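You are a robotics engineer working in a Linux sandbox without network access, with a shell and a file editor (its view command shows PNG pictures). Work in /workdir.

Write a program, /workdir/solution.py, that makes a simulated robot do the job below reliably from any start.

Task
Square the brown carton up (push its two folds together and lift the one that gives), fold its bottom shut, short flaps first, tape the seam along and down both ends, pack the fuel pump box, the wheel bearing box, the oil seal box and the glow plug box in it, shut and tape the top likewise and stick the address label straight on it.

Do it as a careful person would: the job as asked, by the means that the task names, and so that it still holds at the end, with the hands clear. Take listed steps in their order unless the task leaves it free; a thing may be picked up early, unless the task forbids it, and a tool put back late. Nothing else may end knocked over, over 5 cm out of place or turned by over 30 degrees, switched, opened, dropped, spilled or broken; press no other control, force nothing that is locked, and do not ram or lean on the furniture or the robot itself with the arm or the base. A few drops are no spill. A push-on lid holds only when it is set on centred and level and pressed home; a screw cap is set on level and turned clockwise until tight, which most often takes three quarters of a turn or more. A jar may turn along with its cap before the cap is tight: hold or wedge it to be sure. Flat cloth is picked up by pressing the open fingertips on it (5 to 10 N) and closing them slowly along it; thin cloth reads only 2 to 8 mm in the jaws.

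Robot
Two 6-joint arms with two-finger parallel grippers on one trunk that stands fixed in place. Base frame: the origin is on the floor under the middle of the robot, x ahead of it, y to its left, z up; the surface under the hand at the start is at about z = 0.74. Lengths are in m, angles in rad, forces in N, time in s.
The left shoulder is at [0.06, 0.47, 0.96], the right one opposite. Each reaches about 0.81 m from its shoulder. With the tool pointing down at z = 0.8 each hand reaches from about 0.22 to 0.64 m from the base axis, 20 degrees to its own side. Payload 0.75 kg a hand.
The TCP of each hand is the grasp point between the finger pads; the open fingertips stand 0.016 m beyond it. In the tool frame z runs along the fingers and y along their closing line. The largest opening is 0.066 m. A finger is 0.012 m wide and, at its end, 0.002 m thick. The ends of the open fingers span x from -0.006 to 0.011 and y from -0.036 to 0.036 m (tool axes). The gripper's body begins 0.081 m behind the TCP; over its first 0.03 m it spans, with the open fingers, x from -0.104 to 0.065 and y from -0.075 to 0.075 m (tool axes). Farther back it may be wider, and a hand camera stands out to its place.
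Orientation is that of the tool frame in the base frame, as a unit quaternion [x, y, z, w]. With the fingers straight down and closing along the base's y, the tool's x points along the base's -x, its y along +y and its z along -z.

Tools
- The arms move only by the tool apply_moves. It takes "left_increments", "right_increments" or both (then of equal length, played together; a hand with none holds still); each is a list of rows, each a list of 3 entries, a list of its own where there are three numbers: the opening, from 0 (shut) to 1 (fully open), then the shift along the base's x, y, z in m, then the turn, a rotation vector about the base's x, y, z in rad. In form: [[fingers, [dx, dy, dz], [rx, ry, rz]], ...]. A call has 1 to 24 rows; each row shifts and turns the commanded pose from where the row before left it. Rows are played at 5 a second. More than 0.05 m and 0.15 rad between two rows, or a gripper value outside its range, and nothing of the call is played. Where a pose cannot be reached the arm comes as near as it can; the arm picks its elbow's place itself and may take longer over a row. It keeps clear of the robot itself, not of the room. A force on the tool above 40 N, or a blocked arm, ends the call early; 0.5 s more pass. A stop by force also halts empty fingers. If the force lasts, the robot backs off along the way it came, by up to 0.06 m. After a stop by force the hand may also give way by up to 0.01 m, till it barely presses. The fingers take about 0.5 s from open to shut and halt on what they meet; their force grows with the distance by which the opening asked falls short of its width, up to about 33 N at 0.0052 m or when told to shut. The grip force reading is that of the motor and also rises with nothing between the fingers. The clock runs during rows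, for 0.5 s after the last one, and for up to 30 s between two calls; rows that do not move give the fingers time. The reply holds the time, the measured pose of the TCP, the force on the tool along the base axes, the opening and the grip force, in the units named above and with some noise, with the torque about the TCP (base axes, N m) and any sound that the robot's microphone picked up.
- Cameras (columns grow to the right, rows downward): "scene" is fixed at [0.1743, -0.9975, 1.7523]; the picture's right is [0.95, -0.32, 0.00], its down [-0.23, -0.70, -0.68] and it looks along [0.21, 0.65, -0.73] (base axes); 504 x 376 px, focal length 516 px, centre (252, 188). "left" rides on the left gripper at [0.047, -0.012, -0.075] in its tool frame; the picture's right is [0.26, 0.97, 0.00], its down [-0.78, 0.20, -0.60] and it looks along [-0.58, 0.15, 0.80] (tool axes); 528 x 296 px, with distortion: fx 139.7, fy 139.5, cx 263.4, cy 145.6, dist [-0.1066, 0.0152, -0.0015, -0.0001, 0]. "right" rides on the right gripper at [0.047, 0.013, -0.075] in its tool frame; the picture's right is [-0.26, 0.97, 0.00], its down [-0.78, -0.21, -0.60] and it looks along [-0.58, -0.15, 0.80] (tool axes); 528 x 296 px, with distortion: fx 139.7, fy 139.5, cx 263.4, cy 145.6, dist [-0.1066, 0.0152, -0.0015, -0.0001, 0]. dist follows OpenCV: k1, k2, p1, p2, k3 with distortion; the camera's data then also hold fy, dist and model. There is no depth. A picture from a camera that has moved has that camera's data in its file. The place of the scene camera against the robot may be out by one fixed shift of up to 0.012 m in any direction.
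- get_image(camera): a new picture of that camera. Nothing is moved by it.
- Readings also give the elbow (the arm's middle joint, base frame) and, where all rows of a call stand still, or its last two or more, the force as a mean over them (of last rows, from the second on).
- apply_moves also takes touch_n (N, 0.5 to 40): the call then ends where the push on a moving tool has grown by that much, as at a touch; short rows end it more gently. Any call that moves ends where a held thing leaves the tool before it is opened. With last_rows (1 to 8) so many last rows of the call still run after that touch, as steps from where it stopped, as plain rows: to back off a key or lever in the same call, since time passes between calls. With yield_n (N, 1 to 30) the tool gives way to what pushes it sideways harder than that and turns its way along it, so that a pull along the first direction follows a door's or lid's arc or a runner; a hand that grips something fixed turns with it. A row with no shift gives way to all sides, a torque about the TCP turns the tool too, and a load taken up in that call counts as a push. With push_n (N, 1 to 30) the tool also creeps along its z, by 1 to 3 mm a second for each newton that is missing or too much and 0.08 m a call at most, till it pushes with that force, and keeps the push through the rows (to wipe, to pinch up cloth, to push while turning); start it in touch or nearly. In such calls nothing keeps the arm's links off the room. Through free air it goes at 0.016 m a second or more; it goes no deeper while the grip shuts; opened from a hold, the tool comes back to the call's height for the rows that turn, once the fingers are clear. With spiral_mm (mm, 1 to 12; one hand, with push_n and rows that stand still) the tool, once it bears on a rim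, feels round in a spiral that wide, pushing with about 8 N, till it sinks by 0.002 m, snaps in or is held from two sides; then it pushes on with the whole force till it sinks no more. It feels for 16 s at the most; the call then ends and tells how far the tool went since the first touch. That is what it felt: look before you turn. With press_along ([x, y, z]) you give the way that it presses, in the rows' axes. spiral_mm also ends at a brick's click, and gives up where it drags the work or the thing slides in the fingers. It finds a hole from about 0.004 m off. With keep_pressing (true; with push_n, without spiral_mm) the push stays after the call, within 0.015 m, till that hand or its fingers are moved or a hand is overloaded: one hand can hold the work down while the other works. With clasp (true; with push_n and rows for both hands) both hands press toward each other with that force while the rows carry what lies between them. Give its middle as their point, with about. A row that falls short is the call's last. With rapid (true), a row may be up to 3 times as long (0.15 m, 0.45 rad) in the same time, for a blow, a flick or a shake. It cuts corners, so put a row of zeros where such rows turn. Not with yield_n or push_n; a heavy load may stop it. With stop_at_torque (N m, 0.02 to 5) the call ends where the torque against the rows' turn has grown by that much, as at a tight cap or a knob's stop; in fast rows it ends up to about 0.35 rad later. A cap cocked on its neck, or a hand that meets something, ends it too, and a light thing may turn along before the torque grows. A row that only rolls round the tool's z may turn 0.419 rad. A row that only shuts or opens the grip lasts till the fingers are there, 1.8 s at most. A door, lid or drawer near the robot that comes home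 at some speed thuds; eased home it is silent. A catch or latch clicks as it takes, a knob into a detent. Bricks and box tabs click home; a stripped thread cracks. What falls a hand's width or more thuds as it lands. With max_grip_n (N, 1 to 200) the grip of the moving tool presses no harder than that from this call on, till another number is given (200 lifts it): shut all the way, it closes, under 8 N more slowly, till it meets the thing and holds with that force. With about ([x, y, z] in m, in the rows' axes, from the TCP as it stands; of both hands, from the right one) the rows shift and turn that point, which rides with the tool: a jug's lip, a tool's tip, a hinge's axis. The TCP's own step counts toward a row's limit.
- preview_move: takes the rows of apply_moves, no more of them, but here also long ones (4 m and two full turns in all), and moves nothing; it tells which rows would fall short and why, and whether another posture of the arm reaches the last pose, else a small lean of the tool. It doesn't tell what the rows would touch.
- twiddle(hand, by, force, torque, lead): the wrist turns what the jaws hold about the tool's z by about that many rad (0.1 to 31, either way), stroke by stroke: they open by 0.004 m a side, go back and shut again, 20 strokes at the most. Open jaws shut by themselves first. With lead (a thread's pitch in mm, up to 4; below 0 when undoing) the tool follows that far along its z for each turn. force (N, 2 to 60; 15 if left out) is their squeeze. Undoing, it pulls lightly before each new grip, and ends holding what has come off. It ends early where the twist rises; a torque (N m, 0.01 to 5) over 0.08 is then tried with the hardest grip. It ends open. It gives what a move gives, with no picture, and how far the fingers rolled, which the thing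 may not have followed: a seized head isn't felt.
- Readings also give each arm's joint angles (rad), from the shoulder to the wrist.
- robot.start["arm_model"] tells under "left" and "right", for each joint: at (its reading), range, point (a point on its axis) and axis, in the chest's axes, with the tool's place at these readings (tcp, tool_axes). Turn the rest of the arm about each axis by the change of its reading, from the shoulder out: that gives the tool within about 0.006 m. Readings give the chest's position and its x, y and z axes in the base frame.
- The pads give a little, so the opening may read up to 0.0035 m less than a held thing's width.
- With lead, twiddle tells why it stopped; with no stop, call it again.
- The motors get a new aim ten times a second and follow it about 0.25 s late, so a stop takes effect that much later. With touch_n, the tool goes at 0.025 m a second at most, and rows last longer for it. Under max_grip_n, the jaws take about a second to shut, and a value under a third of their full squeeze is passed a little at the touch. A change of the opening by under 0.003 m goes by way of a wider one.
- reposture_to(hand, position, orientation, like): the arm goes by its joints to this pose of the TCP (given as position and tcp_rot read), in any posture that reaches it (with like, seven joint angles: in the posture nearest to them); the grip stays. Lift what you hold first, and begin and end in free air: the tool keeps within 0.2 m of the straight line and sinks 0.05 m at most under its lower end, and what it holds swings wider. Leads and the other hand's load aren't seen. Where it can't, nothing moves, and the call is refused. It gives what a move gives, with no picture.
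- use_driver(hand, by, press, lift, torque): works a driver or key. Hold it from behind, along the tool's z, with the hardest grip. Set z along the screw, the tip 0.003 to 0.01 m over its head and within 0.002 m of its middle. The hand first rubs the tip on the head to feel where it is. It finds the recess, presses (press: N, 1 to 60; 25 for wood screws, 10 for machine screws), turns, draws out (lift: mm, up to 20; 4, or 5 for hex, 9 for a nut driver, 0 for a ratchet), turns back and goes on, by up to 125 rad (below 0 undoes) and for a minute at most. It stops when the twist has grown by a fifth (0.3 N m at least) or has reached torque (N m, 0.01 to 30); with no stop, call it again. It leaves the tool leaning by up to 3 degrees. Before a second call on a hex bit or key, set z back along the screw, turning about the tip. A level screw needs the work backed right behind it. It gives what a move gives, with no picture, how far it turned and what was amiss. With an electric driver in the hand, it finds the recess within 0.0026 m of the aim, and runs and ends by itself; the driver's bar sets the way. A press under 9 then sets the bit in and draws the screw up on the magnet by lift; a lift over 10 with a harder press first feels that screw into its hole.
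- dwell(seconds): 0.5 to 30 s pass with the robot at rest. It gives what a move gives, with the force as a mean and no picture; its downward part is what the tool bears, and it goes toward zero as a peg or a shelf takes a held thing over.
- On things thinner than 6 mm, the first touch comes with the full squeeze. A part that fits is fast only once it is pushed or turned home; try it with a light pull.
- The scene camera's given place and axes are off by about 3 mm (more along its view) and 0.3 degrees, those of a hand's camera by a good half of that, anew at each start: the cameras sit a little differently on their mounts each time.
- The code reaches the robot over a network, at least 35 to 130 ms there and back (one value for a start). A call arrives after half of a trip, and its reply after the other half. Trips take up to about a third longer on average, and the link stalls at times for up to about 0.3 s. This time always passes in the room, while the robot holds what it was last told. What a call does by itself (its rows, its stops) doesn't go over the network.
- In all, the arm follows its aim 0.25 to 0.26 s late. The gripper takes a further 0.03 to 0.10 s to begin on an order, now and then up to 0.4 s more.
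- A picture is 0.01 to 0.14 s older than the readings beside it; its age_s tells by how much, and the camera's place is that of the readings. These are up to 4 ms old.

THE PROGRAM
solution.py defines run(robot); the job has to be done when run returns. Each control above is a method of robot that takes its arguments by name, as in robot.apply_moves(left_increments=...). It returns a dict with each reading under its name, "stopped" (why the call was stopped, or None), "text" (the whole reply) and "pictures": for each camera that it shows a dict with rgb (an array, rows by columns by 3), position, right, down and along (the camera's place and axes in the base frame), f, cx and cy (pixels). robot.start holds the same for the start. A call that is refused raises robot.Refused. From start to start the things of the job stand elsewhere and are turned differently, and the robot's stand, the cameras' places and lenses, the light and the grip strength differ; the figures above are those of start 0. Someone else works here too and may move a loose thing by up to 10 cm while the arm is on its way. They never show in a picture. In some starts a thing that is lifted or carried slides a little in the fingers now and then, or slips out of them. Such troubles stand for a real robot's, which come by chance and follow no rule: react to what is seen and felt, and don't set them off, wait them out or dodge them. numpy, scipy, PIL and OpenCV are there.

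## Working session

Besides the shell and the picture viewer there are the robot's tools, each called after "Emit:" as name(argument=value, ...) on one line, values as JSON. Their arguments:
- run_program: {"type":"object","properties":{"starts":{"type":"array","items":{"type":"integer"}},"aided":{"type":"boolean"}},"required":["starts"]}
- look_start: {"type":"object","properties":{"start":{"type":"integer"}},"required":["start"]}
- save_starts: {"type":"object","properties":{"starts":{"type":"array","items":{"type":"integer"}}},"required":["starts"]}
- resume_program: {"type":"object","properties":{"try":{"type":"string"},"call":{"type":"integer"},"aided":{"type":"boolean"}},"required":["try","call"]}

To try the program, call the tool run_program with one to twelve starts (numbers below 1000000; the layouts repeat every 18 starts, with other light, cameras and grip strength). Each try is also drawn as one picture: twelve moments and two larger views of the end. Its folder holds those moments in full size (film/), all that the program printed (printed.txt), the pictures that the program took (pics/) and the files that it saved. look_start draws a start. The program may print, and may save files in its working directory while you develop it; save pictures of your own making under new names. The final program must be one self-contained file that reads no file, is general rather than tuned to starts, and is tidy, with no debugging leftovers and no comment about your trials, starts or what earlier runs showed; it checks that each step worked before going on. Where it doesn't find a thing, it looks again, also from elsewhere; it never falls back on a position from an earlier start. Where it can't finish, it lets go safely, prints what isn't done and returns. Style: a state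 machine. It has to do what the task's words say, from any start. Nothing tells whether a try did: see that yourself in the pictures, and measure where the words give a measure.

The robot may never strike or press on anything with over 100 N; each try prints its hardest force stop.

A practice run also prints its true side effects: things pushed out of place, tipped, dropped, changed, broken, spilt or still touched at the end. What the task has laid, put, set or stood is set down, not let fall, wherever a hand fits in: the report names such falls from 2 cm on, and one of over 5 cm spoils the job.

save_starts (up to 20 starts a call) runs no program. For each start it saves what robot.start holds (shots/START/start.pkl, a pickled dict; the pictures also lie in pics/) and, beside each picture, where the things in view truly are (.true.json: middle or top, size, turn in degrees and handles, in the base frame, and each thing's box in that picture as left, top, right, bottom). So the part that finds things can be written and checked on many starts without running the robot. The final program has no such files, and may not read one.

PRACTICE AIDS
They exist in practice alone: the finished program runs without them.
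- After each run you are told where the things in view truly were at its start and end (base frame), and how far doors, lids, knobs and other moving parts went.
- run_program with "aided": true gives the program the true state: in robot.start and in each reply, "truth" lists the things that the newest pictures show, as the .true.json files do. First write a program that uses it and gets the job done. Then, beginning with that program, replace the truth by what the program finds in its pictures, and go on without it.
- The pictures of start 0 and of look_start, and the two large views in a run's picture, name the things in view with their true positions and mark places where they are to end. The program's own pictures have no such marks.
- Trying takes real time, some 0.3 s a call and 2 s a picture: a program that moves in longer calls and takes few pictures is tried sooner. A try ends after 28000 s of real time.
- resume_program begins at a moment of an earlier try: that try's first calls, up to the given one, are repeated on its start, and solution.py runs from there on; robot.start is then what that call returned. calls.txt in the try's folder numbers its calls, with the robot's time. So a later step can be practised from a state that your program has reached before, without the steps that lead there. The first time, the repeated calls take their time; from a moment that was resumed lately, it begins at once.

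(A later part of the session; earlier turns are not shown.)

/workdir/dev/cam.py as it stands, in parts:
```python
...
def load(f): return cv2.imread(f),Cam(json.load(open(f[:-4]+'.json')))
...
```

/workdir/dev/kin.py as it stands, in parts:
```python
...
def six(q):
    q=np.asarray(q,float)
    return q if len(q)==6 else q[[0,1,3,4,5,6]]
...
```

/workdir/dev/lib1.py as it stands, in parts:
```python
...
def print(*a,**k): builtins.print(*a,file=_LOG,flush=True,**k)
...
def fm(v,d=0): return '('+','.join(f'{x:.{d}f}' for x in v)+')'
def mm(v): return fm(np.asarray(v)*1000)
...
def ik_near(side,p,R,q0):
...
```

```bash
cd /workdir/dev; for f in g1 g2 g3 g4 s1 s2 s3 g5 g6 g7 off; do echo "#### $f"; cat $f.py; done
```

```text
#### g1
def st_hook(b):
    c=truth(b,'start',('scene','right'))
    E=c.flap('back','bottom',along=0.11-0.045)
    d=V(max(0,0.335-E[0]),0,0)
    if d[0]>0.005:
        R=tool(0,0); p=c.o*[1,1,0]+Z*0.7525
        b.goto('right',[(tip(p+Z*0.1,R),R),(tip(p,R),R)],1.0); b.move(right=(tip(p+Z*0.012,R),)); b.feel('right')
        b.by('right',d*1.1,step=0.01); b.by('right',Z*0.1); c=truth(b,'dragged',('scene','right'))
    ax=-c.R[:,2]; u=c.R[:,0]
    E=c.flap('back','bottom',along=0.11-0.045); E[2]=0.742
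    g=0.45; RR=flaphand(axes(azim(u),40),20)
    A=axes(-135,40); P=V(0.31,-0.2,1.07)
    RL=tool(-60,45,0); H=c.wall('left')[0]
    lift=[(E+u*0.04+Z*0.22,RR),(P,flaphand(A,20))]
    b.goto('left',[(tip(H+Z*0.1,RL),RL),(tip(H,RL),RL)],1.0)
    b.goto('right',[(low(E-ax*0.015+Z*0.1,RR,g),RR),(low(E-ax*0.015,RR,g),RR)]+lift,g)
    b.move(left=(tip(H+Z*0.025,RL),),right=(low(E-ax*0.015+Z*0.015,RR,g),))
    b.settle(right=(low(E-ax*0.015+Z*0.008,RR,g),RR),n=2)
    b.feel('left'); b.by('left',-Z*0.015); b.feel('right',step=0.003,lim=5)
    b.by('right',Z*0.004)
    b.by('right',ax*0.01,step=0.004)
    for i in range(10):
        b.by('right',ax*0.004)
        if -b.F('right')@ax>4.5: break
    b.by('right',ax*0.003+Z*0.017,step=0.004)
    b.by('right',-u*0.02+ax*0.004-Z*0.006,step=0.005)
    b.by('right',u*0.07+ax*0.010-Z*0.003,step=0.006)
    truth(b,'hook',('right',))
    b.by('right',-ax*0.012+Z*0.008,0.0,hold=2); truth(b,'pinch',('right',))
    b.move(left=[(b.cmd['left'][0]+Z*0.1,),(V(0.33,0.14,1.0),)])
    b.move(right=lift,step=0.02,turn=0.08); b.mark('presented')
def st_left(b):
    c=truth(b,'presented',('scene','right'))
    p,R=b.meas('right'); print('right in flap',mm(c.R.T@(p-c.flap('back','bottom',along=0.11))))
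    u,n,w=c.R.T; RL=flaphand(c.R,-35); E=c.flap('front','bottom',along=0.165-0.11)
    g=0.3
    b.goto('left',[(E-RL[:,2]*0.10,RL),(E,RL)],g)
    b.move(left=(E-RL[:,2]*0.035,)); b.settle(left=(E-RL[:,2]*0.035,RL)); truth(b,'near',('left','right')); b.mark('near')
    b.by('left',RL[:,2]*0.03,step=0.008); b.settle(left=(E+RL[:,2]*0.0,RL),n=2); truth(b,'in',('left','right'))
    b.by('left',RL[:,2]*0.012,0.0,hold=2); truth(b,'pinched',('left','scene')); b.mark('pinched')
def run(robot):
    b=Bot(robot); st_hook(b); st_left(b)
#### g2
def st_open(b):
    c=Carton(*b.ctx['c']); u,n,w=c.R.T; th0=rad(c.th)
    pl,pr=b.cmd['left'][0],b.cmd['right'][0]; rel0=b.meas('right')[0]-b.meas('left')[0]
    def to(th):
        s=0.15*(np.cos(th0)-np.cos(rad(th))); h=0.15*(np.sin(rad(th))-np.sin(th0))
        return (pl+u*s*0.4-n*h*0.8,),(pr-u*s*0.6+n*h*0.2,)
    last=c.th
    for th in (25,45,70,90,105,115,125,90):
        P=[to(t) for t in np.linspace(last,th,int(abs(th-last)/8)+2)[1:]]; last=th
        b.move(left=[p[0] for p in P],right=[p[1] for p in P],step=0.015)
        d=c.R.T@(b.meas('right')[0]-b.meas('left')[0]-rel0)+0.15*V(np.cos(th0),np.sin(th0),0)
        print('   cmd',th,'hands',mm(d),f'{deg(np.arccos(np.clip(d[0]/0.15,-1,1))):.0f}'); truth(b,th)
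    b.mark('opened')
def run(robot):
    b=Bot(robot); st_open(b)
#### g3
def shear(b,c,ths,share=(0.0,0.0)):
    u,n,w=c.R.T; th0=rad(c.th); pl,pr=b.cmd['left'][0],b.cmd['right'][0]
    def to(th):
        s=0.15*(np.cos(th0)-np.cos(rad(th))); h=0.15*(np.sin(rad(th))-np.sin(th0))
        return (pl+u*s*share[0]-n*h*share[1],),(pr-u*s*(1-share[0])+n*h*(1-share[1]),)
    P=[to(t) for t in np.linspace(c.th,ths,int(abs(ths-c.th)/6)+2)[1:]]
    b.move(left=[p[0] for p in P],right=[p[1] for p in P],step=0.015)
    return truth(b,ths)
def run(robot):
    b=Bot(robot); c=Carton(*b.ctx['c'])
    c=shear(b,c,146); c=shear(b,c,95)
    b.move(left=(None,None,0.35),hold=2); truth(b,'released')
    b.by('right',-c.R[:,2]*0.05); c=truth(b,'left out')
    b.goto('left',[(V(0.30,0.10,1.02),tool(-60,45))])
    p,R=b.meas('right'); print('right in flap',mm(c.R.T@(p-c.flap('back','bottom',along=0.11))), np.round(c.R.T@R,2))
    Rv=flaphand(axes(-180,90),20)
    b.move(right=(V(0.38,-0.28,1.06),Rv),step=0.02,turn=0.08); c=truth(b,'vertical',('scene','right'))
    p,R=b.meas('right'); print('right in flap',mm(c.R.T@(p-c.flap('back','bottom',along=0.11))), np.round(c.R.T@R,2))
    print([mm(c.flap(n,'top',along=a)) for n in ('front','back') for a in (-.11,.11)])
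    b.mark('vertical')
    robot.dwell(seconds=30); b.n+=1; truth(b,'later')
#### g4
def st_stand(b,cx=0.37,cy=-0.16):
    c=Carton(*b.ctx['c'])
    A=axes(-180,90); dR=A@c.R.T
    p,R=b.cmd['right']; o=V(cx,cy,0.74+0.1265+0.02)
    b.move(right=(o+dR@(p-c.o),dR@R),step=0.02,turn=0.06); c=truth(b,'above')
    b.by('right',-Z*(c.o[2]-0.8665-0.004),step=0.005); b.feel('right',step=0.003,lim=3,n=6); truth(b,'down')
    b.move(right=(None,None,0.4),hold=2); b.by('right',Z*0.07); c=truth(b,'stood',('scene','right')); b.mark('stood')
def hold_left(b,c,press=0.03):
    RL=tool(-75,80,0); E=c.flap('front','bottom')
    P=E+hdir(-75)*0.015
    b.goto('left',[(tip(P+Z*0.07,RL),RL),(tip(P,RL),RL)],1.0)
    b.by('left',-Z*0.035); b.feel('left',step=0.005,lim=5); b.by('left',-Z*press,step=0.008); truth(b,'held',('scene','left')); b.mark('held')
def run(robot):
    b=Bot(robot); st_stand(b); c=Carton(*b.ctx['c']); hold_left(b,c,0.02)
#### s1
def st_stand0(b,al,cx,cy):
    c=Carton(*b.ctx['c'])
    A=axes(al,90); dR=A@c.R.T
    p,R=b.cmd['right']; o=V(cx,cy,0.74+0.1265+0.02)
    b.move(right=(o+dR@(p-c.o),dR@R),step=0.02,turn=0.06); c=truth(b,'above')
    b.by('right',-Z*(c.o[2]-0.8665-0.004),step=0.005); b.feel('right',step=0.003,lim=3,n=6)
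    b.move(right=(None,None,0.4),hold=2); b.by('right',Z*0.07); c=truth(b,'stood',('scene','right')); b.mark('stood')
def st_short(b,end='bottom'):
    c=Carton(*b.ctx['c']); u=c.R[:,0]; al=azim(u)
    R={'left':tool(al,28,0),'right':tool(al+180,10,0)}; N={'left':'left','right':'right'}
    H={h:c.flap(N[h],end,0) for h in R}; I={'left':u,'right':-u}
    P=lambda h,x,z: tip(H[h]+I[h]*x+Z*z,R[h])
    for h in ('right','left'): b.goto(h,[(P(h,-0.035,0.12),R[h]),(P(h,-0.03,0.06),R[h]),(P(h,0.05,-0.01),R[h])],1.0)
    b.move(**{h:(P(h,-0.025,0.062),) for h in R}); b.settle(n=1,**{h:(P(h,-0.025,0.058),R[h]) for h in R})
    off={h:b.cmd[h][0]-b.meas(h)[0] for h in R}
    go=lambda *xz,step=0.01: b.move(step=step,**{h:[(P(h,x,z)+off[h],) for x,z in xz] for h in R})
    go((0.02,0.05)); truth(b,'20')
    go((0.04,0.035)); truth(b,'50',('scene','right'))
    go((0.045,0.0)); truth(b,'90'); b.mark('90')
    go((0.045,0.07),step=0.02); truth(b,'free')
    for x,z in ((0.04,-0.015),(0.025,-0.025)):
        go((x,0.03),(x,z)); truth(b,f'{x} {z}'); print('   tips',[mm(b.meas(h)[0]-P(h,0,0)) for h in R])
        go((x,0.06),step=0.02); truth(b,'free')
    b.mark('short folded')
def st_turn(b,al,cx,cy,end='bottom',wall='back'):
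    c=Carton(*b.ctx['c']); a0=azim(c.R[:,0]); a0=(a0-al+180)%360-180+al
    E=c.flap(wall,end,FLAP-0.014); R=tool(a0+180,0); o=V(cx,cy,c.o[2])
    def at(f,dz):
        D=Rz(rad((al-a0)*f)); return (c.o+(o-c.o)*f+D@(E-c.o)+Z*dz,D@R)
    path=[at(f,0.05) for f in np.linspace(0,1,5)]
    b.goto('right',[(E+Z*0.07,R),(E,R)]+path,0.5)
    b.settle(right=(E+Z*0.04,R),n=1); b.by('right',-Z*0.04,step=0.015); b.settle(right=(E,R),n=1); off=b.cmd['right'][0]-E
    b.move(right=(None,None,0.0),hold=2)
    b.move(right=[(p+off,R_) for p,R_ in path+[at(1,0.012)]],step=0.02,turn=0.08); b.feel('right',step=0.003,lim=3,n=9)
    b.move(right=(None,None,0.4),hold=2); b.by('right',Z*0.08); truth(b,'turned',('scene','right')); b.mark('turned')
#### s2
def rake(b,n,end='bottom',t=30,h='right',side=None,along=0.0):
    c=Carton(*b.ctx['c']); H=c.flap(n,end,0,along=along); i=-c.wall(n)[2]; i=unit(i*[1,1,0]); short=n in('left','right')
    a0=rad(c.fl.get((n,end),0)); ex,ez=76*np.sin(a0),76*np.cos(a0)
    R=frame(-Z*np.cos(rad(t))-i*np.sin(rad(t)),i)
    if R[:,0]@(Y if side is None else side)<0: R=R@Rz(np.pi)
    P=lambda x,z: tip(H+i*x/1000+Z*z/1000,R)
    b.goto(h,[(P(ex-20,115),R),(P(-20,60),R),(P(45,30),R),(P(45,-20),R)],0.0)
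    b.quiet=True
    b.move(**{h:(P(ex-20,85),)}); b.settle(n=1,**{h:(P(ex-20,80),R)}); b.feel(h,lim=4)
    off=b.cmd[h][0]-P(ex-20,64)
    go=lambda *xz,step=0.008: b.move(step=step,**{h:[(P(x,z)+off,) for x,z in xz]})
    b.quiet=False
    go((ex-18,60),(8,53)); truth(b,'20')
    go((28,42),(45,28)); truth(b,'53')
    if short: go((53,13),(55,-2),(40,-10),(20,-16)); truth(b,'deep')
    else: go((53,13),(55,-4)); truth(b,'90')
    b.last=b.r.dwell(seconds=5); b.n+=1
    go((35,120),step=0.03); truth(b,'free'); b.mark('raked '+n)
def side_hand(az,tilt,camdir):
    R=tool(az,tilt,90)
    return R if R[:,0]@camdir>0 else R@Rz(np.pi)
def st_long1(b,end='bottom'):
    c=Carton(*b.ctx['c']); n='front' if c.wall('front')[2][1]>0 else 'back'
    e=c.R[:,0]*np.sign(c.R[0,0]); i=-c.wall(n)[2]; i=unit(i*[1,1,0])
    M=(c.flap('left',end)+c.flap('right',end))/2+i*0.03; zh=c.flap('left',end,0)[2]
    R=frame(-Z,e); R=R if R[1,0]>0 else R@Rz(np.pi)
    H=c.flap(n,end,0)-e*0.05
    L=lambda x,z,t: (tip(H+i*x/1000+Z*z/1000,side_hand(-80,t,X)),side_hand(-80,t,X))
    b.goto('left',[L(-30,130,88),L(20,90,88),L(70,50,70),L(60,0,55)],0.0)
    b.goto('right',[(tip(M+Z*0.1,R),R),(tip(M-Z*0.04,R),R)],0.3)
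    b.move(right=(tip(M+Z*0.01,R),)); b.settle(right=(tip(M-Z*0.012,R),R),n=2)
    b.move(right=(None,None,1.0),hold=2); truth(b,'spread',('scene','right'))
    b.by('right',-Z*(M[2]-zh+0.002),0.88,step=0.005); truth(b,'both down',('scene','right')); b.mark('both down')
    b.move(left=L(20,115,88)); b.settle(left=L(20,105,88),n=1); b.feel('left',lim=4); off=b.cmd['left'][0]-L(20,86,88)[0]
    go=lambda *p,step=0.008: b.move(step=step,left=[(L(*q)[0]+off,L(*q)[1]) for q in p])
    go((22,76,88),(48,66,85)); truth(b,'20')
    go((66,44,75)); truth(b,'45'); b.mark('45')
    b.move(right=(None,None,0.3),hold=1); b.by('right',Z*0.12+i*0.05); truth(b,'out')
    go((70,10,65),(66,-16,58)); truth(b,'90'); b.last=b.r.dwell(seconds=5); b.n+=1
    go((40,90,65),step=0.03); truth(b,'free'); b.mark('long1')
def st_bar(b,end='bottom',along=-0.06,press=0.028):
    c=Carton(*b.ctx['c']); e=c.R[:,0]*np.sign(c.R[0,0])
    S=(c.flap('front',end,0)+c.flap('back',end,0))/2+e*along
    R=side_hand(-80,62,X); P=lambda z: tip(S+hdir(-80)*0.022+Z*z,R)
    b.goto('left',[(P(0.09),R),(P(-0.02),R)],0.0)
    b.move(left=(P(0.065),)); b.settle(left=(P(0.055),R),n=1)
    b.by('left',-Z*(0.05+press),step=0.008); truth(b,'bar',('scene','left')); b.mark('bar')
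#### s3
ROLLER=V(0.142,-0.051,0.0); HANDLE=V(-0.0934,-0.017,0)
def gunaxes(gam,way=-1,az=0.0):
    """X to the nose, Y trailing; gam: the handle's lean toward the travel"""
    t=hdir(az)*way; x=-Z*np.cos(rad(gam))-t*np.sin(rad(gam)); y=-t*np.cos(rad(gam))+Z*np.sin(rad(gam))
    return np.column_stack([x,y,np.cross(x,y)])
def guninfo(b,tag='',cams=('scene',),fit=True):
    c=truth(b,tag,cams); p,R=b.meas('right')
    for n,t in b.things.items():
        if n=='red tape gun':
            o=np.array(t['centre']); G0=R@b.ctx['G'][1]
            def res(x):
                G=mat(x)@G0; return np.r_[(o+G@HANDLE-t['handles'][0])*1000,(deg(np.arccos(G[2,2]))-t['tilt'])*1.5,x*2]
            G=mat(least_squares(res,np.zeros(3)).x)@G0
            if fit: b.ctx['G']=(R.T@(o+G@ROLLER-p),R.T@G); b.save()
            print(f"   GUN roller {mm(o+G@ROLLER)} X{fm(G[:,0],2)} Z{fm(G[:,2],2)} in hand {mm(R.T@(o+G@ROLLER-p))} pivot {deg(np.arcsin((R.T@G)[2,0])):.0f} T{fm(b.last['right_torque'],2)}")
        elif 'tape' in n: print('   TAPE',t)
    return c
def gunpose(b,p,G):
    o,A=b.ctx['G']; R=G@A.T; return (np.asarray(p)-R@o,R)
#### g5
def run(robot):
    b=Bot(robot); c=Carton(*b.ctx['c'])
    R=tool(0,0); n='right'
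    H=c.flap(n,'bottom',0); i=-c.wall(n)[2]
    P=lambda x,z: tip(H+i*x+Z*z,R)
    b.goto('right',[(P(-0.03,0.11),R),(P(-0.03,0.06),R),(P(0.05,-0.01),R)],0.0)
    b.move(right=(P(-0.02,0.062),)); b.settle(right=(P(-0.02,0.058),R),n=1)
    off=b.cmd['right'][0]-b.meas('right')[0]
    b.move(right=[(P(0.02,0.05)+off,),(P(0.045,0.03)+off,)],step=0.01); truth(b,'50')
    b.move(right=(P(0.045,0.0)+off,),step=0.01); truth(b,'90')
    b.move(right=(P(0.045,0.06)+off,),step=0.02); truth(b,'free')
    for x,z in ((0.03,-0.012),(0.022,-0.02),(0.018,-0.03)):
        b.move(right=[(P(x,0.02)+off,),(P(x,z)+off,)],step=0.01); truth(b,f'{x} {z}'); print('   tip',mm(b.meas('right')[0]-Z*0.016-H))
        b.move(right=(P(x,0.05)+off,),step=0.02); truth(b,'free')
    b.mark('near folded')
#### g6
def st_stand0(b,al,cx,cy):
    c=Carton(*b.ctx['c'])
    A=axes(al,90); dR=A@c.R.T
    p,R=b.cmd['right']; o=V(cx,cy,0.74+0.1265+0.02)
    b.move(right=(o+dR@(p-c.o),dR@R),step=0.02,turn=0.06); c=truth(b,'above')
    b.by('right',-Z*(c.o[2]-0.8665-0.004),step=0.005); b.feel('right',step=0.003,lim=3,n=6)
    b.move(right=(None,None,0.4),hold=2); b.by('right',Z*0.07); c=truth(b,'stood',('scene','right')); b.mark('stood')
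def st_short(b,end='bottom'):
    c=Carton(*b.ctx['c']); u=c.R[:,0]; al=azim(u)
    R={'left':tool(al,28,0),'right':tool(al+180,10,0)}; N={'left':'left','right':'right'}
    H={h:c.flap(N[h],end,0) for h in R}; I={'left':u,'right':-u}
    P=lambda h,x,z: tip(H[h]+I[h]*x+Z*z,R[h])
    for h in ('right','left'): b.goto(h,[(P(h,-0.035,0.12),R[h]),(P(h,-0.03,0.06),R[h]),(P(h,0.05,-0.01),R[h])],1.0)
    b.move(**{h:(P(h,-0.025,0.062),) for h in R}); b.settle(n=1,**{h:(P(h,-0.025,0.058),R[h]) for h in R})
    off={h:b.cmd[h][0]-b.meas(h)[0] for h in R}
    go=lambda *xz,step=0.01: b.move(step=step,**{h:[(P(h,x,z)+off[h],) for x,z in xz] for h in R})
    go((0.02,0.05)); truth(b,'20')
    go((0.04,0.035)); truth(b,'50',('scene','right'))
    go((0.045,0.0)); truth(b,'90'); b.mark('90')
    go((0.045,0.07),step=0.02); truth(b,'free')
    for x,z in ((0.04,-0.015),(0.025,-0.025)):
        go((x,0.03),(x,z)); truth(b,f'{x} {z}'); print('   tips',[mm(b.meas(h)[0]-P(h,0,0)) for h in R])
        go((x,0.06),step=0.02); truth(b,'free')
    b.mark('short folded')
def st_turn(b,al,cx,cy,end='bottom',wall='back'):
    c=Carton(*b.ctx['c']); a0=azim(c.R[:,0]); a0=(a0-al+180)%360-180+al
    E=c.flap(wall,end,FLAP-0.014); R=tool(a0+180,0); o=V(cx,cy,c.o[2])
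    def at(f,dz):
        D=Rz(rad((al-a0)*f)); return (c.o+(o-c.o)*f+D@(E-c.o)+Z*dz,D@R)
    path=[at(f,0.05) for f in np.linspace(0,1,5)]
    b.goto('right',[(E+Z*0.07,R),(E,R)]+path,0.5)
    b.settle(right=(E+Z*0.04,R),n=1); b.by('right',-Z*0.04,step=0.015); b.settle(right=(E,R),n=1); off=b.cmd['right'][0]-E
    b.move(right=(None,None,0.0),hold=2)
    b.move(right=[(p+off,R_) for p,R_ in path+[at(1,0.012)]],step=0.02,turn=0.08); b.feel('right',step=0.003,lim=3,n=9)
    b.move(right=(None,None,0.4),hold=2); b.by('right',Z*0.08); truth(b,'turned',('scene','right')); b.mark('turned')
def run(robot):
    b=Bot(robot); b.by('left',V(-0.05,0.08,0.05)); st_turn(b,-90,0.36,-0.16); st_short(b)
#### g7
def rake(b,n,end='bottom',t=30,h='right',side=None,along=0.0):
    c=Carton(*b.ctx['c']); H=c.flap(n,end,0,along=along); i=-c.wall(n)[2]; i=unit(i*[1,1,0]); short=n in('left','right')
    a0=rad(c.fl.get((n,end),0)); ex,ez=76*np.sin(a0),76*np.cos(a0)
    R=frame(-Z*np.cos(rad(t))-i*np.sin(rad(t)),i)
    if R[:,0]@(Y if side is None else side)<0: R=R@Rz(np.pi)
    P=lambda x,z: tip(H+i*x/1000+Z*z/1000,R)
    b.goto(h,[(P(ex-20,115),R),(P(-20,60),R),(P(45,30),R),(P(45,-20),R)],0.0)
    b.quiet=True
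    b.move(**{h:(P(ex-20,85),)}); b.settle(n=1,**{h:(P(ex-20,80),R)}); b.feel(h,lim=4)
    off=b.cmd[h][0]-P(ex-20,64)
    go=lambda *xz,step=0.008: b.move(step=step,**{h:[(P(x,z)+off,) for x,z in xz]})
    b.quiet=False
    go((ex-18,60),(8,53)); truth(b,'20')
    go((28,42),(45,28)); truth(b,'53')
    if short: go((53,13),(55,-2),(40,-10),(20,-16)); truth(b,'deep')
    else: go((53,13),(55,-4)); truth(b,'90')
    b.last=b.r.dwell(seconds=5); b.n+=1
    go((35,120),step=0.03); truth(b,'free'); b.mark('raked '+n)
def side_hand(az,tilt,camdir):
    R=tool(az,tilt,90)
    return R if R[:,0]@camdir>0 else R@Rz(np.pi)
def st_long1(b,end='bottom'):
    c=Carton(*b.ctx['c']); n='front' if c.wall('front')[2][1]>0 else 'back'
    e=c.R[:,0]*np.sign(c.R[0,0]); i=-c.wall(n)[2]; i=unit(i*[1,1,0])
    M=(c.flap('left',end)+c.flap('right',end))/2+i*0.03; zh=c.flap('left',end,0)[2]
    R=frame(-Z,e); R=R if R[1,0]>0 else R@Rz(np.pi)
    H=c.flap(n,end,0)-e*0.05
    L=lambda x,z,t: (tip(H+i*x/1000+Z*z/1000,side_hand(-80,t,X)),side_hand(-80,t,X))
    b.goto('left',[L(-30,130,88),L(20,90,88),L(70,50,70),L(60,0,55)],0.0)
    b.goto('right',[(tip(M+Z*0.1,R),R),(tip(M-Z*0.04,R),R)],0.3)
    b.move(right=(tip(M+Z*0.01,R),)); b.settle(right=(tip(M-Z*0.012,R),R),n=2)
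    b.move(right=(None,None,1.0),hold=2); truth(b,'spread',('scene','right'))
    b.by('right',-Z*(M[2]-zh+0.002),0.88,step=0.005); truth(b,'both down',('scene','right')); b.mark('both down')
    b.move(left=L(20,115,88)); b.settle(left=L(20,105,88),n=1); b.feel('left',lim=4); off=b.cmd['left'][0]-L(20,86,88)[0]
    go=lambda *p,step=0.008: b.move(step=step,left=[(L(*q)[0]+off,L(*q)[1]) for q in p])
    go((22,76,88),(48,66,85)); truth(b,'20')
    go((66,44,75)); truth(b,'45'); b.mark('45')
    b.move(right=(None,None,0.3),hold=1); b.by('right',Z*0.12+i*0.05); truth(b,'out')
    go((70,10,65),(66,-16,58)); truth(b,'90'); b.last=b.r.dwell(seconds=5); b.n+=1
    go((40,90,65),step=0.03); truth(b,'free'); b.mark('long1')
def st_bar(b,end='bottom',along=-0.06,press=0.028):
    c=Carton(*b.ctx['c']); e=c.R[:,0]*np.sign(c.R[0,0])
    S=(c.flap('front',end,0)+c.flap('back',end,0))/2+e*along
    R=side_hand(-80,62,X); P=lambda z: tip(S+hdir(-80)*0.022+Z*z,R)
    b.goto('left',[(P(0.09),R),(P(-0.02),R)],0.0)
    b.move(left=(P(0.065),)); b.settle(left=(P(0.055),R),n=1)
    b.by('left',-Z*(0.05+press),step=0.008); truth(b,'bar',('scene','left')); b.mark('bar')
def lab(b,tag,cams=('scene','left','right')):
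    d={}
    for c in cams: d.update({t['name']:t for t in b.pic(c).get('truth',[])})
    t=d.get('address label'); print('   LABEL',tag,t and (t['centre'],t['yaw'],t['tilt'],t['size']),'tcp',mm(truepose(b,'left')[0]))
def run(robot):
    b=Bot(robot)
    R=side_hand(0,50,Y); E=V(0.39,-0.07,0.75)
    b.goto('right',[(V(0.44,-0.20,0.83),tool(90,60,180))],1.0)
    P=lambda d,z=0: cmdpose('left',tip(E+X*d+Z*z,R),R,b.q('left'))
    b.move(left=[P(0,0.15),P(0.0,0.10)]); b.settle(left=P(0,0.10),n=2); lab(b,'above',('scene','right'))
    for d,z in ((0.012,0.075),(0.0,0.05),(-0.006,0.03),(-0.008,0.015)):
        b.move(left=P(d,z+0.0),step=0.006); b.settle(left=P(d,z),n=1); lab(b,z,('scene','right'))
    b.mark('low')
    b.move(left=(None,None,0.3),hold=3); lab(b,'open',('scene','right'))
    b.by('left',-X*0.02,step=0.005); lab(b,'back',('scene','right'))
    b.by('left',-X*0.04+Z*0.04,step=0.005); lab(b,'back',('scene','right'))
#### off
import sys,os
src=open('/workdir/dev/kin.py').read().split("if __name__")[0]+open('/workdir/dev/lib1.py').read().replace("_LOG=open('log.txt','w')","_LOG=sys.stdout")
exec(src)
def state(t,n):
    h=[h for h in pickle.load(open(f'/workdir/runs/{t}/states.pkl','rb')) if h[0]<=n][-1]
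    return h
def chain(side,poses,verbose=True):
    out=[]
    for q in ik(side,*poses[0][:2]):
        ms=[margin(q)]; qs=[q]
        for p in poses[1:]:
            m,q=follow(side,q,[p]); ms.append(m); qs.append(q)
            if m<0: break
        out.append((min(ms),ms,qs))
        if verbose:
            for m,q in zip(ms,qs): print(f'   {m:.2f}',fm(q,2))
            print()
    return max([o[0] for o in out]+[-1])
```

View /workdir/start0/pics/000_scene.png

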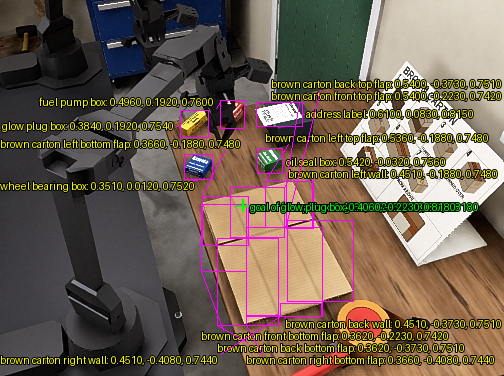

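```bash
cd /workdir; cat dev/layouts.py; python3 dev/layouts.py 2>&1 | head -60; ls runs | tail -60 | tr '\n' ' '
```

```text
import sys,json,glob; sys.path.insert(0,'/workdir/dev')
from cam import *
P=[];res=0.003
x0,x1,y0,y1=0.15,0.8,-0.75,0.42
for k in range(18):
    f=glob.glob(f'shots/{k}/pics/*scene.png')[0]; im,c=load(f)
    o=topview(im,c,0.74,x0,x1,y0,y1,res,grid=0)
    px=lambda p:(int((y1-p[1])/res),int((x1-p[0])/res))
    th={}
    for g in glob.glob(f'shots/{k}/pics/*.true.json'):
        t=json.load(open(g)); t=t.get('things',t)
        for x in t: th[x['name']]=x
    for n,x in th.items():
        if 'size' in x and 'centre' in x and 'carton' not in n:
            a=np.radians(x['yaw']); u=np.array([np.cos(a),np.sin(a)]); v=np.array([-u[1],u[0]]); s=x['size']
            cv2.polylines(o,[np.array([px(np.array(x['centre'][:2])+u*i*s[0]/2+v*j*s[1]/2) for i,j in((1,1),(1,-1),(-1,-1),(-1,1))])],True,(255,255,0),1)
    for y in(0,): cv2.line(o,px((x0,y)),px((x1,y)),(0,255,0),1)
    for x in(0.3,0.5): cv2.line(o,px((x,y0)),px((x,y1)),(0,255,0),1)
    cv2.putText(o,str(k),(3,16),0,0.6,(0,255,255),2); P.append(cv2.copyMakeBorder(o,1,1,1,1,0))
while len(P)%4: P.append(P[0]*0)
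cv2.imwrite('v/out.png',np.vstack([np.hstack(P[i:i+4]) for i in range(0,len(P),4)]))
002_start1 003_start1 004_start1 005_start1 006_start1 007_start1 008_start0 009_start16 010_start16 011_start16 012_start16 013_start16 014_start16 015_start16 016_start16 017_start1 018_start1 019_start1 020_start1 021_start1 022_start1 023_start1 024_start1 025_start1 026_start1 027_start1 028_start1 029_start1 030_start1 031_start1 032_start1 033_start1 034_start1 035_start1 036_start1 037_start1 038_start1 039_start1 040_start1 041_start1 042_start1 043_start1 044_start1 045_start1 046_start1 047_start1 048_start1 049_start1 050_start1 050_start14 050_start4 051_start1 052_start1 
```

View /workdir/v/out.png

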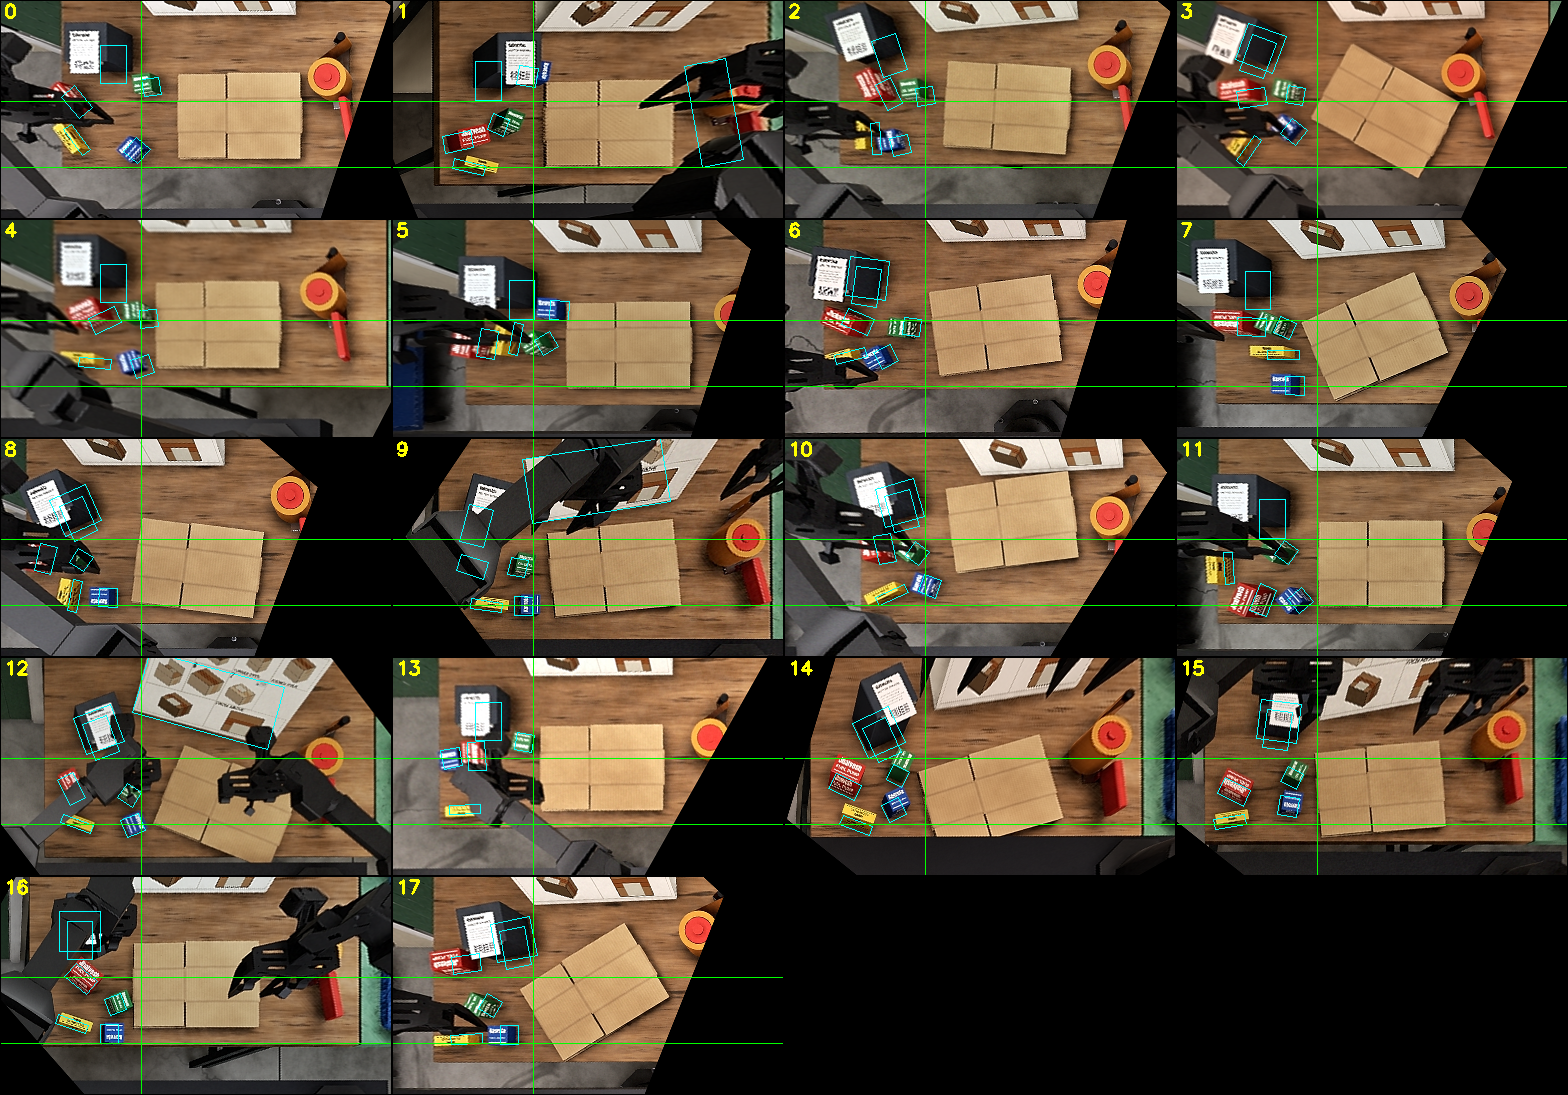

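```bash
cd /workdir; python3 - <<'E'
import glob,cv2,numpy as np
ims=[cv2.imread(glob.glob(f'shots/{k}/pics/*scene.png')[0]) for k in range(18)]
ims=[cv2.resize(i,None,fx=0.66,fy=0.66,interpolation=cv2.INTER_AREA) for i in ims]
for k,i in enumerate(ims): cv2.putText(i,str(k),(3,16),0,0.6,(0,255,255),2)
cv2.imwrite('v/a.png',np.vstack([np.hstack(ims[i:i+6]) for i in range(0,18,6)]))
import json
for k in range(18):
    c=json.load(open(glob.glob(f'shots/{k}/pics/*scene.json')[0])); print(k,np.round(c['position'],2),np.round(c['along'],2),round(c['f']))
E
```

```text
0 [ 0.17 -1.    1.75] [ 0.21  0.65 -0.73] 516
1 [0.06 0.93 1.54] [ 0.32 -0.76 -0.57] 516
2 [ 0.14 -0.97  1.75] [ 0.24  0.65 -0.72] 516
3 [ 0.13 -0.92  1.81] [ 0.29  0.62 -0.73] 516
4 [-0.12 -1.26  1.95] [ 0.34  0.65 -0.68] 516
5 [ 0.25 -0.85  1.41] [ 0.23  0.71 -0.66] 455
6 [ 0.31 -0.72  1.56] [ 0.19  0.62 -0.76] 451
7 [ 0.16 -0.76  1.42] [ 0.34  0.68 -0.65] 516
8 [ 0.19 -0.59  1.52] [ 0.22  0.58 -0.78] 454
9 [-0.    0.39  1.53] [ 0.41 -0.54 -0.74] 497
10 [ 0.15 -0.77  1.57] [ 0.37  0.57 -0.73] 478
11 [ 0.22 -0.77  1.43] [ 0.27  0.67 -0.69] 516
12 [0.1  0.27 2.03] [ 0.21 -0.27 -0.94] 516
13 [ 0.15 -0.62  2.02] [ 0.27  0.48 -0.83] 448
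14 [-0.26  0.42  1.38] [ 0.64 -0.51 -0.57] 516
15 [-0.13  0.33  1.54] [ 0.53 -0.42 -0.73] 449
16 [0.04 0.39 1.59] [ 0.41 -0.47 -0.78] 441
17 [ 0.24 -0.75  1.49] [ 0.27  0.68 -0.68] 478
```

View /workdir/v/a.png

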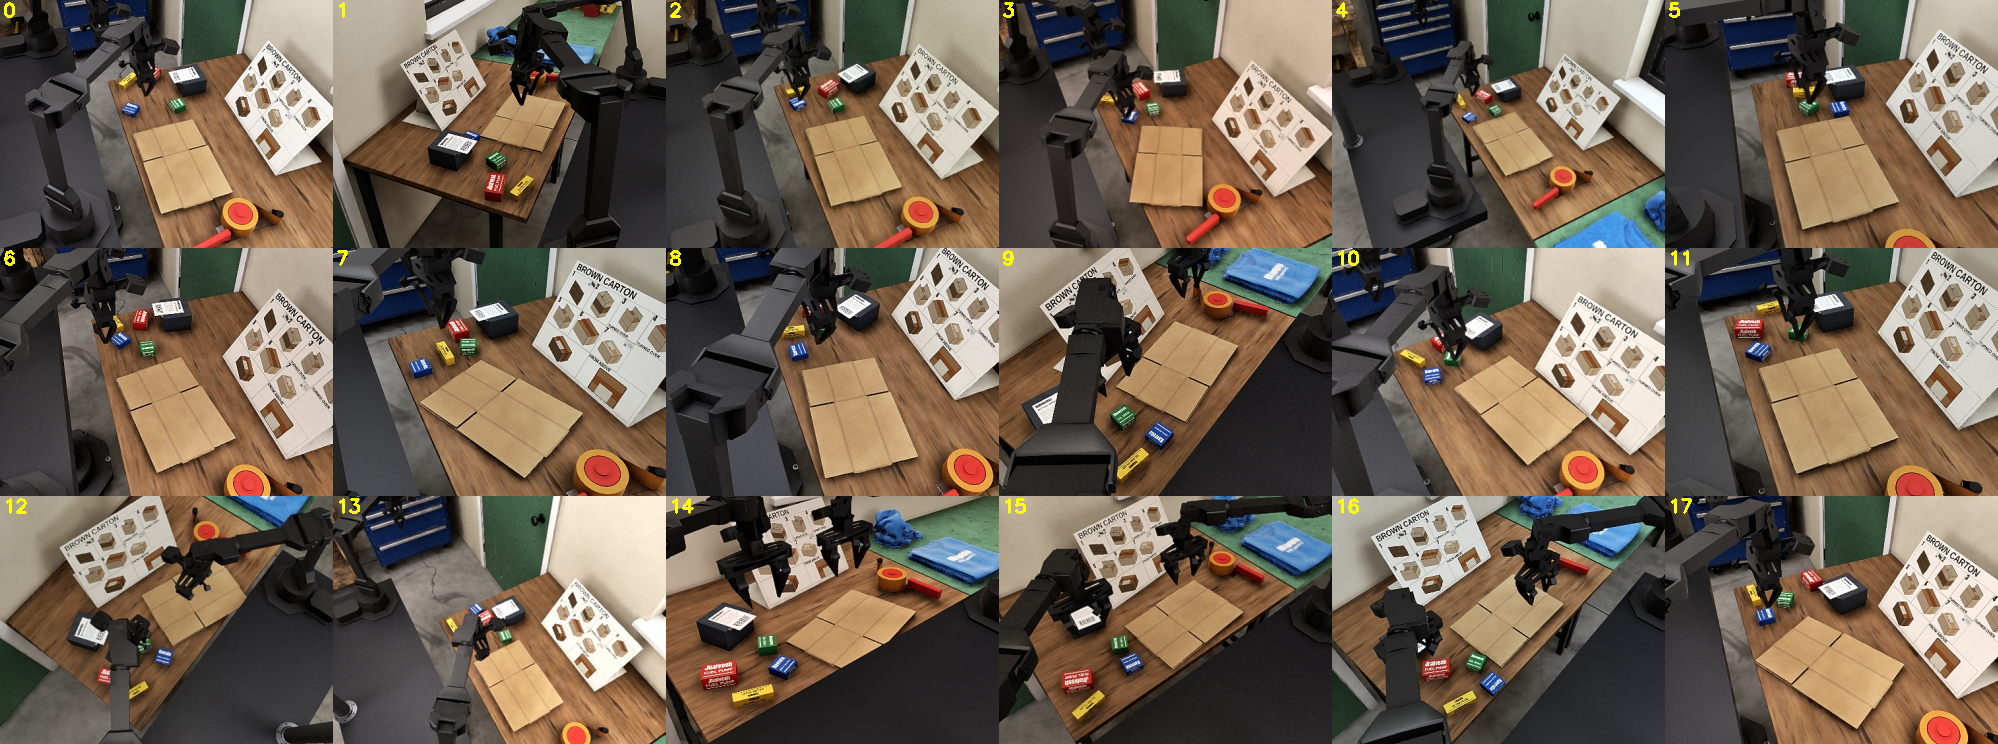

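```bash
cd /workdir/dev; cat > /tmp/sag.py <<'E'
exec(open('/workdir/dev/off.py').read())
for run in ('050_start1','050_start4','050_start14'):
    H=pickle.load(open(f'/workdir/runs/{run}/states.pkl','rb'))
    print(run)
    for h in ('left','right'):
        prev=None;k=0
        for n,cmd,grip,ctx,last in H:
            q=six(last[h+'_joint angles']); qc=ik_near(h,*cmd[h],q)
            if prev is not None and np.abs(q-prev).max()>0.05 and k<7:
                k+=1
                print(h[0],n,'q',fm(q,1),'dir',fm(np.sign(np.round(q-prev,2))),'err',fm(deg(q-qc),2),mm(np.array(last[h+'_position'])-cmd[h][0]),fm(last[h+'_contact_force']))
            prev=q
E
python3 /tmp/sag.py; python3 - <<'E'
import json,glob
for k in range(18):
    th={}
    for g in glob.glob(f'/workdir/shots/{k}/pics/*.true.json'):
        t=json.load(open(g)); t=t.get('things',t)
        for x in t: th[x['name']]=x
    print(k,[ (n.split()[0],x['centre'][2]) for n,x in th.items() if n in('brown carton','address label','fuel pump box')])
    if k==9: print([ (n,{a:b for a,b in x.items() if a not in('name','box')}) for n,x in th.items() if 'carton' not in n or n=='brown carton'])
E
```

```text
050_start1
l 3 q (0.9,0.3,1.5,0.0,1.4,0.9) dir (0,1,1,0,-1,0) err (-0.29,0.43,-0.03,0.00,0.31,-0.52) (1,2,-3) (0,0,1)
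l 5 q (0.8,0.4,1.6,0.0,1.2,0.8) dir (-1,1,1,0,-1,-1) err (0.17,0.48,-0.05,0.00,0.34,0.06) (-2,1,-3) (-0,0,1)
l 7 q (0.8,0.3,1.4,0.0,1.5,0.8) dir (0,-1,-1,0,1,0) err (0.00,1.95,0.81,0.11,0.01,0.17) (-2,2,-19) (0,-1,-2)
l 9 q (1.0,0.3,1.6,-0.1,0.9,0.4) dir (1,-1,1,-1,-1,-1) err (-0.24,1.36,-0.02,0.38,0.32,0.28) (-0,2,-12) (1,-2,1)
l 11 q (0.9,0.2,2.0,0.8,0.2,-0.9) dir (-1,-1,1,1,-1,-1) err (0.22,1.89,-0.02,0.62,0.44,-0.95) (-4,-0,-15) (1,-2,-2)
l 13 q (0.9,0.1,2.0,0.5,0.3,-0.6) dir (0,-1,-1,-1,1,1) err (0.10,1.59,1.10,1.47,-0.11,-1.76) (-6,3,-20) (-1,-0,-3)
l 15 q (0.8,0.0,2.4,-0.5,-0.4,0.4) dir (-1,-1,1,-1,-1,1) err (0.40,1.42,-0.08,-0.10,0.57,0.32) (-3,-1,-11) (1,-1,-1)
r 2 q (0.2,-0.2,1.9,0.0,1.4,0.2) dir (-1,-1,1,0,0,-1) err (0.24,1.28,-0.05,0.00,-0.12,0.12) (1,1,-6) (2,1,1)
r 26 q (1.0,0.6,1.0,0.0,1.6,1.0) dir (1,1,-1,0,1,1) err (-0.09,0.58,0.92,0.00,-0.10,-0.49) (-2,-3,-9) (-3,-4,-0)
r 28 q (1.0,0.6,1.2,0.0,1.3,1.0) dir (-1,1,1,0,-1,-1) err (0.26,0.62,-0.08,0.00,0.29,0.03) (-3,0,-5) (-0,1,1)
r 30 q (1.0,0.6,0.9,0.0,1.6,1.0) dir (0,-1,-1,0,1,0) err (0.31,2.08,1.01,0.00,-0.26,0.03) (-3,0,-23) (1,1,-2)
r 32 q (0.9,0.3,1.7,-0.1,0.9,0.3) dir (-1,-1,1,-1,-1,-1) err (0.33,1.85,-0.04,0.20,0.21,0.37) (-3,1,-15) (2,3,-0)
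r 34 q (0.8,0.2,2.1,0.9,0.2,-1.0) dir (-1,-1,1,1,-1,-1) err (0.19,1.73,-0.24,-1.23,0.67,1.20) (-4,0,-13) (2,2,-1)
r 36 q (0.8,0.1,2.1,0.6,0.3,-0.7) dir (0,-1,-1,-1,1,1) err (0.19,1.67,0.65,-0.08,0.26,0.01) (-6,-2,-19) (0,1,-2)
050_start4
l 3 q (0.9,0.3,1.5,0.0,1.4,0.9) dir (1,1,-1,0,1,1) err (-0.23,0.43,1.12,0.11,-0.09,-0.40) (-2,4,-8) (-3,2,-0)
l 5 q (0.8,0.4,1.6,0.0,1.2,0.8) dir (-1,1,1,0,-1,-1) err (0.17,0.48,-0.05,0.00,0.28,0.29) (-2,-0,-3) (0,-0,2)
l 7 q (0.8,0.3,1.4,0.0,1.5,0.8) dir (0,-1,-1,0,1,0) err (0.29,1.72,1.10,0.11,-0.33,0.17) (-4,1,-19) (0,-0,-1)
l 9 q (1.0,0.3,1.6,-0.1,1.0,0.4) dir (1,0,1,-1,-1,-1) err (-0.13,1.76,-0.02,0.27,0.49,0.28) (-0,2,-15) (2,-3,-1)
l 11 q (0.9,0.2,2.0,0.8,0.2,-0.9) dir (-1,-1,1,1,-1,-1) err (0.27,1.72,0.04,0.85,0.15,-0.72) (-4,0,-15) (1,-3,-2)
l 13 q (0.9,0.1,2.0,0.5,0.3,-0.6) dir (0,-1,-1,-1,1,1) err (0.22,1.71,0.70,0.49,0.35,-0.79) (-6,2,-20) (1,0,-3)
l 15 q (0.8,0.0,2.4,-0.5,-0.4,0.3) dir (-1,-1,1,-1,-1,1) err (0.40,1.31,0.04,1.28,0.57,-1.28) (-1,0,-11) (1,-2,-1)
r 2 q (0.2,-0.2,1.9,-0.0,1.4,0.2) dir (-1,-1,1,0,-1,-1) err (0.41,1.16,0.01,-0.17,0.11,0.41) (0,1,-6) (2,1,0)
r 26 q (1.0,0.6,1.0,-0.0,1.6,1.0) dir (1,1,-1,0,1,1) err (0.03,0.58,1.04,-0.11,-0.22,-0.37) (-2,-3,-10) (-3,-4,-1)
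r 28 q (1.0,0.6,1.2,-0.0,1.3,1.0) dir (-1,1,1,0,-1,0) err (0.26,0.62,-0.02,-0.11,0.29,0.31) (-3,-0,-5) (-0,1,1)
r 30 q (1.0,0.6,0.9,-0.0,1.6,1.0) dir (0,-1,-1,0,1,0) err (0.26,2.02,1.07,-0.11,-0.26,0.31) (-2,-1,-23) (0,0,-1)
r 32 q (0.9,0.3,1.7,-0.1,0.9,0.3) dir (-1,-1,1,-1,-1,-1) err (0.33,1.96,-0.33,0.20,0.61,0.43) (-3,1,-14) (1,4,-1)
r 34 q (0.8,0.2,2.1,0.9,0.2,-1.0) dir (-1,-1,1,1,-1,-1) err (0.31,1.62,-0.24,-1.58,0.44,1.72) (-4,0,-13) (1,2,0)
r 36 q (0.8,0.1,2.1,0.6,0.3,-0.7) dir (0,-1,-1,-1,1,1) err (0.19,1.56,0.93,0.27,-0.14,-0.56) (-5,-3,-19) (1,-0,-2)
050_start14
l 3 q (0.9,0.3,1.5,0.0,1.4,0.9) dir (0,1,1,0,-1,-1) err (0.28,0.31,0.20,0.00,-0.09,-0.00) (-2,-1,-3) (0,-1,1)
l 5 q (0.8,0.4,1.6,0.0,1.2,0.8) dir (-1,1,1,0,-1,-1) err (0.29,0.60,-0.22,0.11,0.57,0.29) (-3,-0,-3) (1,-1,1)
l 7 q (0.8,0.3,1.4,0.0,1.5,0.8) dir (0,-1,-1,0,1,0) err (0.29,1.95,0.87,0.11,0.07,0.17) (-4,1,-19) (-1,0,-1)
l 9 q (1.0,0.3,1.6,-0.1,1.0,0.4) dir (1,-1,1,-1,-1,-1) err (-0.24,1.25,-0.36,0.38,0.72,0.05) (0,2,-9) (0,-2,0)
l 11 q (0.9,0.2,2.0,0.8,0.2,-0.9) dir (-1,-1,1,1,-1,-1) err (0.22,1.60,-0.14,0.85,0.44,-1.06) (-4,-1,-13) (1,-3,-1)
l 13 q (0.9,0.1,2.0,0.5,0.3,-0.6) dir (0,-1,-1,-1,1,1) err (0.22,1.71,0.98,1.18,0.06,-1.59) (-6,3,-20) (0,-1,-2)
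l 15 q (0.8,0.0,2.4,-0.5,-0.4,0.3) dir (-1,-1,1,-1,-1,1) err (0.40,1.25,-0.08,0.07,0.57,-0.48) (-2,-1,-10) (2,-2,0)
r 2 q (0.2,-0.2,1.9,0.0,1.4,0.2) dir (-1,-1,1,0,-1,-1) err (0.35,1.28,-0.16,0.00,0.22,0.41) (0,2,-6) (2,1,0)
r 26 q (1.0,0.6,1.0,0.0,1.6,1.0) dir (1,1,-1,0,1,1) err (0.03,0.58,0.92,0.00,0.13,-0.37) (-2,-3,-10) (-3,-4,-1)
r 28 q (1.0,0.6,1.2,0.0,1.3,1.0) dir (-1,1,1,0,-1,-1) err (0.26,0.62,-0.08,0.00,0.35,0.26) (-2,0,-5) (1,1,1)
r 30 q (1.0,0.6,0.9,0.0,1.7,1.0) dir (0,0,-1,0,1,0) err (0.26,2.31,0.78,0.00,0.03,0.26) (-3,-0,-24) (0,0,-2)
r 32 q (0.9,0.3,1.7,-0.1,0.9,0.3) dir (-1,-1,1,-1,-1,-1) err (0.33,1.74,-0.04,0.09,0.21,0.14) (-3,1,-14) (1,3,1)
r 34 q (0.8,0.2,2.1,0.9,0.2,-1.0) dir (-1,-1,1,1,-1,-1) err (0.19,1.73,-0.29,-0.95,0.67,0.80) (-3,1,-13) (3,2,-2)
r 36 q (0.8,0.1,2.1,0.6,0.3,-0.7) dir (0,-1,-1,-1,1,1) err (0.19,1.56,1.05,1.13,-0.14,-1.36) (-6,-3,-19) (-1,1,-2)
0 [('fuel', 0.76), ('address', 0.815)]
1 [('brown', 0.742), ('fuel', 0.76), ('address', 0.815)]
2 [('fuel', 0.76), ('address', 0.815)]
3 [('fuel', 0.76), ('address', 0.815)]
4 [('brown', 0.742), ('fuel', 0.76), ('address', 0.815)]
5 [('fuel', 0.76), ('address', 0.815)]
6 [('fuel', 0.76), ('address', 0.815)]
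7 [('fuel', 0.76), ('address', 0.815)]
8 [('fuel', 0.76), ('address', 0.815)]
9 [('brown', 0.742), ('fuel', 0.76), ('address', 0.815)]
[('brown carton', {'centre': [0.4, -0.149, 0.742], 'size': [0.22, 0.101, 0.004], 'yaw': -85.0, 'tilt': 0, 'foot_top_z': [0.74, 0.743]}), ('fuel pump box', {'centre': [0.417, 0.181, 0.76], 'size': [0.085, 0.052, 0.04], 'yaw': 72.0, 'tilt': 0, 'foot_top_z': [0.74, 0.78]}), ('wheel bearing box', {'centre': [0.298, 0.028, 0.752], 'size': [0.056, 0.056, 0.024], 'yaw': -1.0, 'tilt': 0, 'foot_top_z': [0.74, 0.764]}), ('oil seal box', {'centre': [0.415, 0.045, 0.756], 'size': [0.052, 0.052, 0.032], 'yaw': -101.0, 'tilt': 0, 'foot_top_z': [0.74, 0.772]}), ('glow plug box', {'centre': [0.3, 0.14, 0.754], 'size': [0.095, 0.028, 0.028], 'yaw': 82.0, 'tilt': 0, 'foot_top_z': [0.74, 0.768]}), ('address label', {'centre': [0.539, 0.17, 0.815], 'size': [0.076, 0.114, 0.0], 'yaw': -105.0, 'tilt': 0, 'foot_top_z': [0.814, 0.816]}), ('leaflet', {'centre': [0.676, -0.19, 0.873], 'size': [0.42, 0.193, 0.265], 'yaw': -81.0, 'tilt': 0, 'foot_top_z': [0.74, 1.005]})]
10 [('fuel', 0.76), ('address', 0.815)]
11 [('fuel', 0.76), ('address', 0.815)]
12 [('fuel', 0.76), ('address', 0.815)]
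13 [('brown', 0.742), ('fuel', 0.76), ('address', 0.815)]
14 [('brown', 0.742), ('fuel', 0.76), ('address', 0.815)]
15 [('brown', 0.742), ('fuel', 0.76), ('address', 0.815)]
16 [('brown', 0.742), ('fuel', 0.76), ('address', 0.815)]
17 [('fuel', 0.76), ('address', 0.815)]
```

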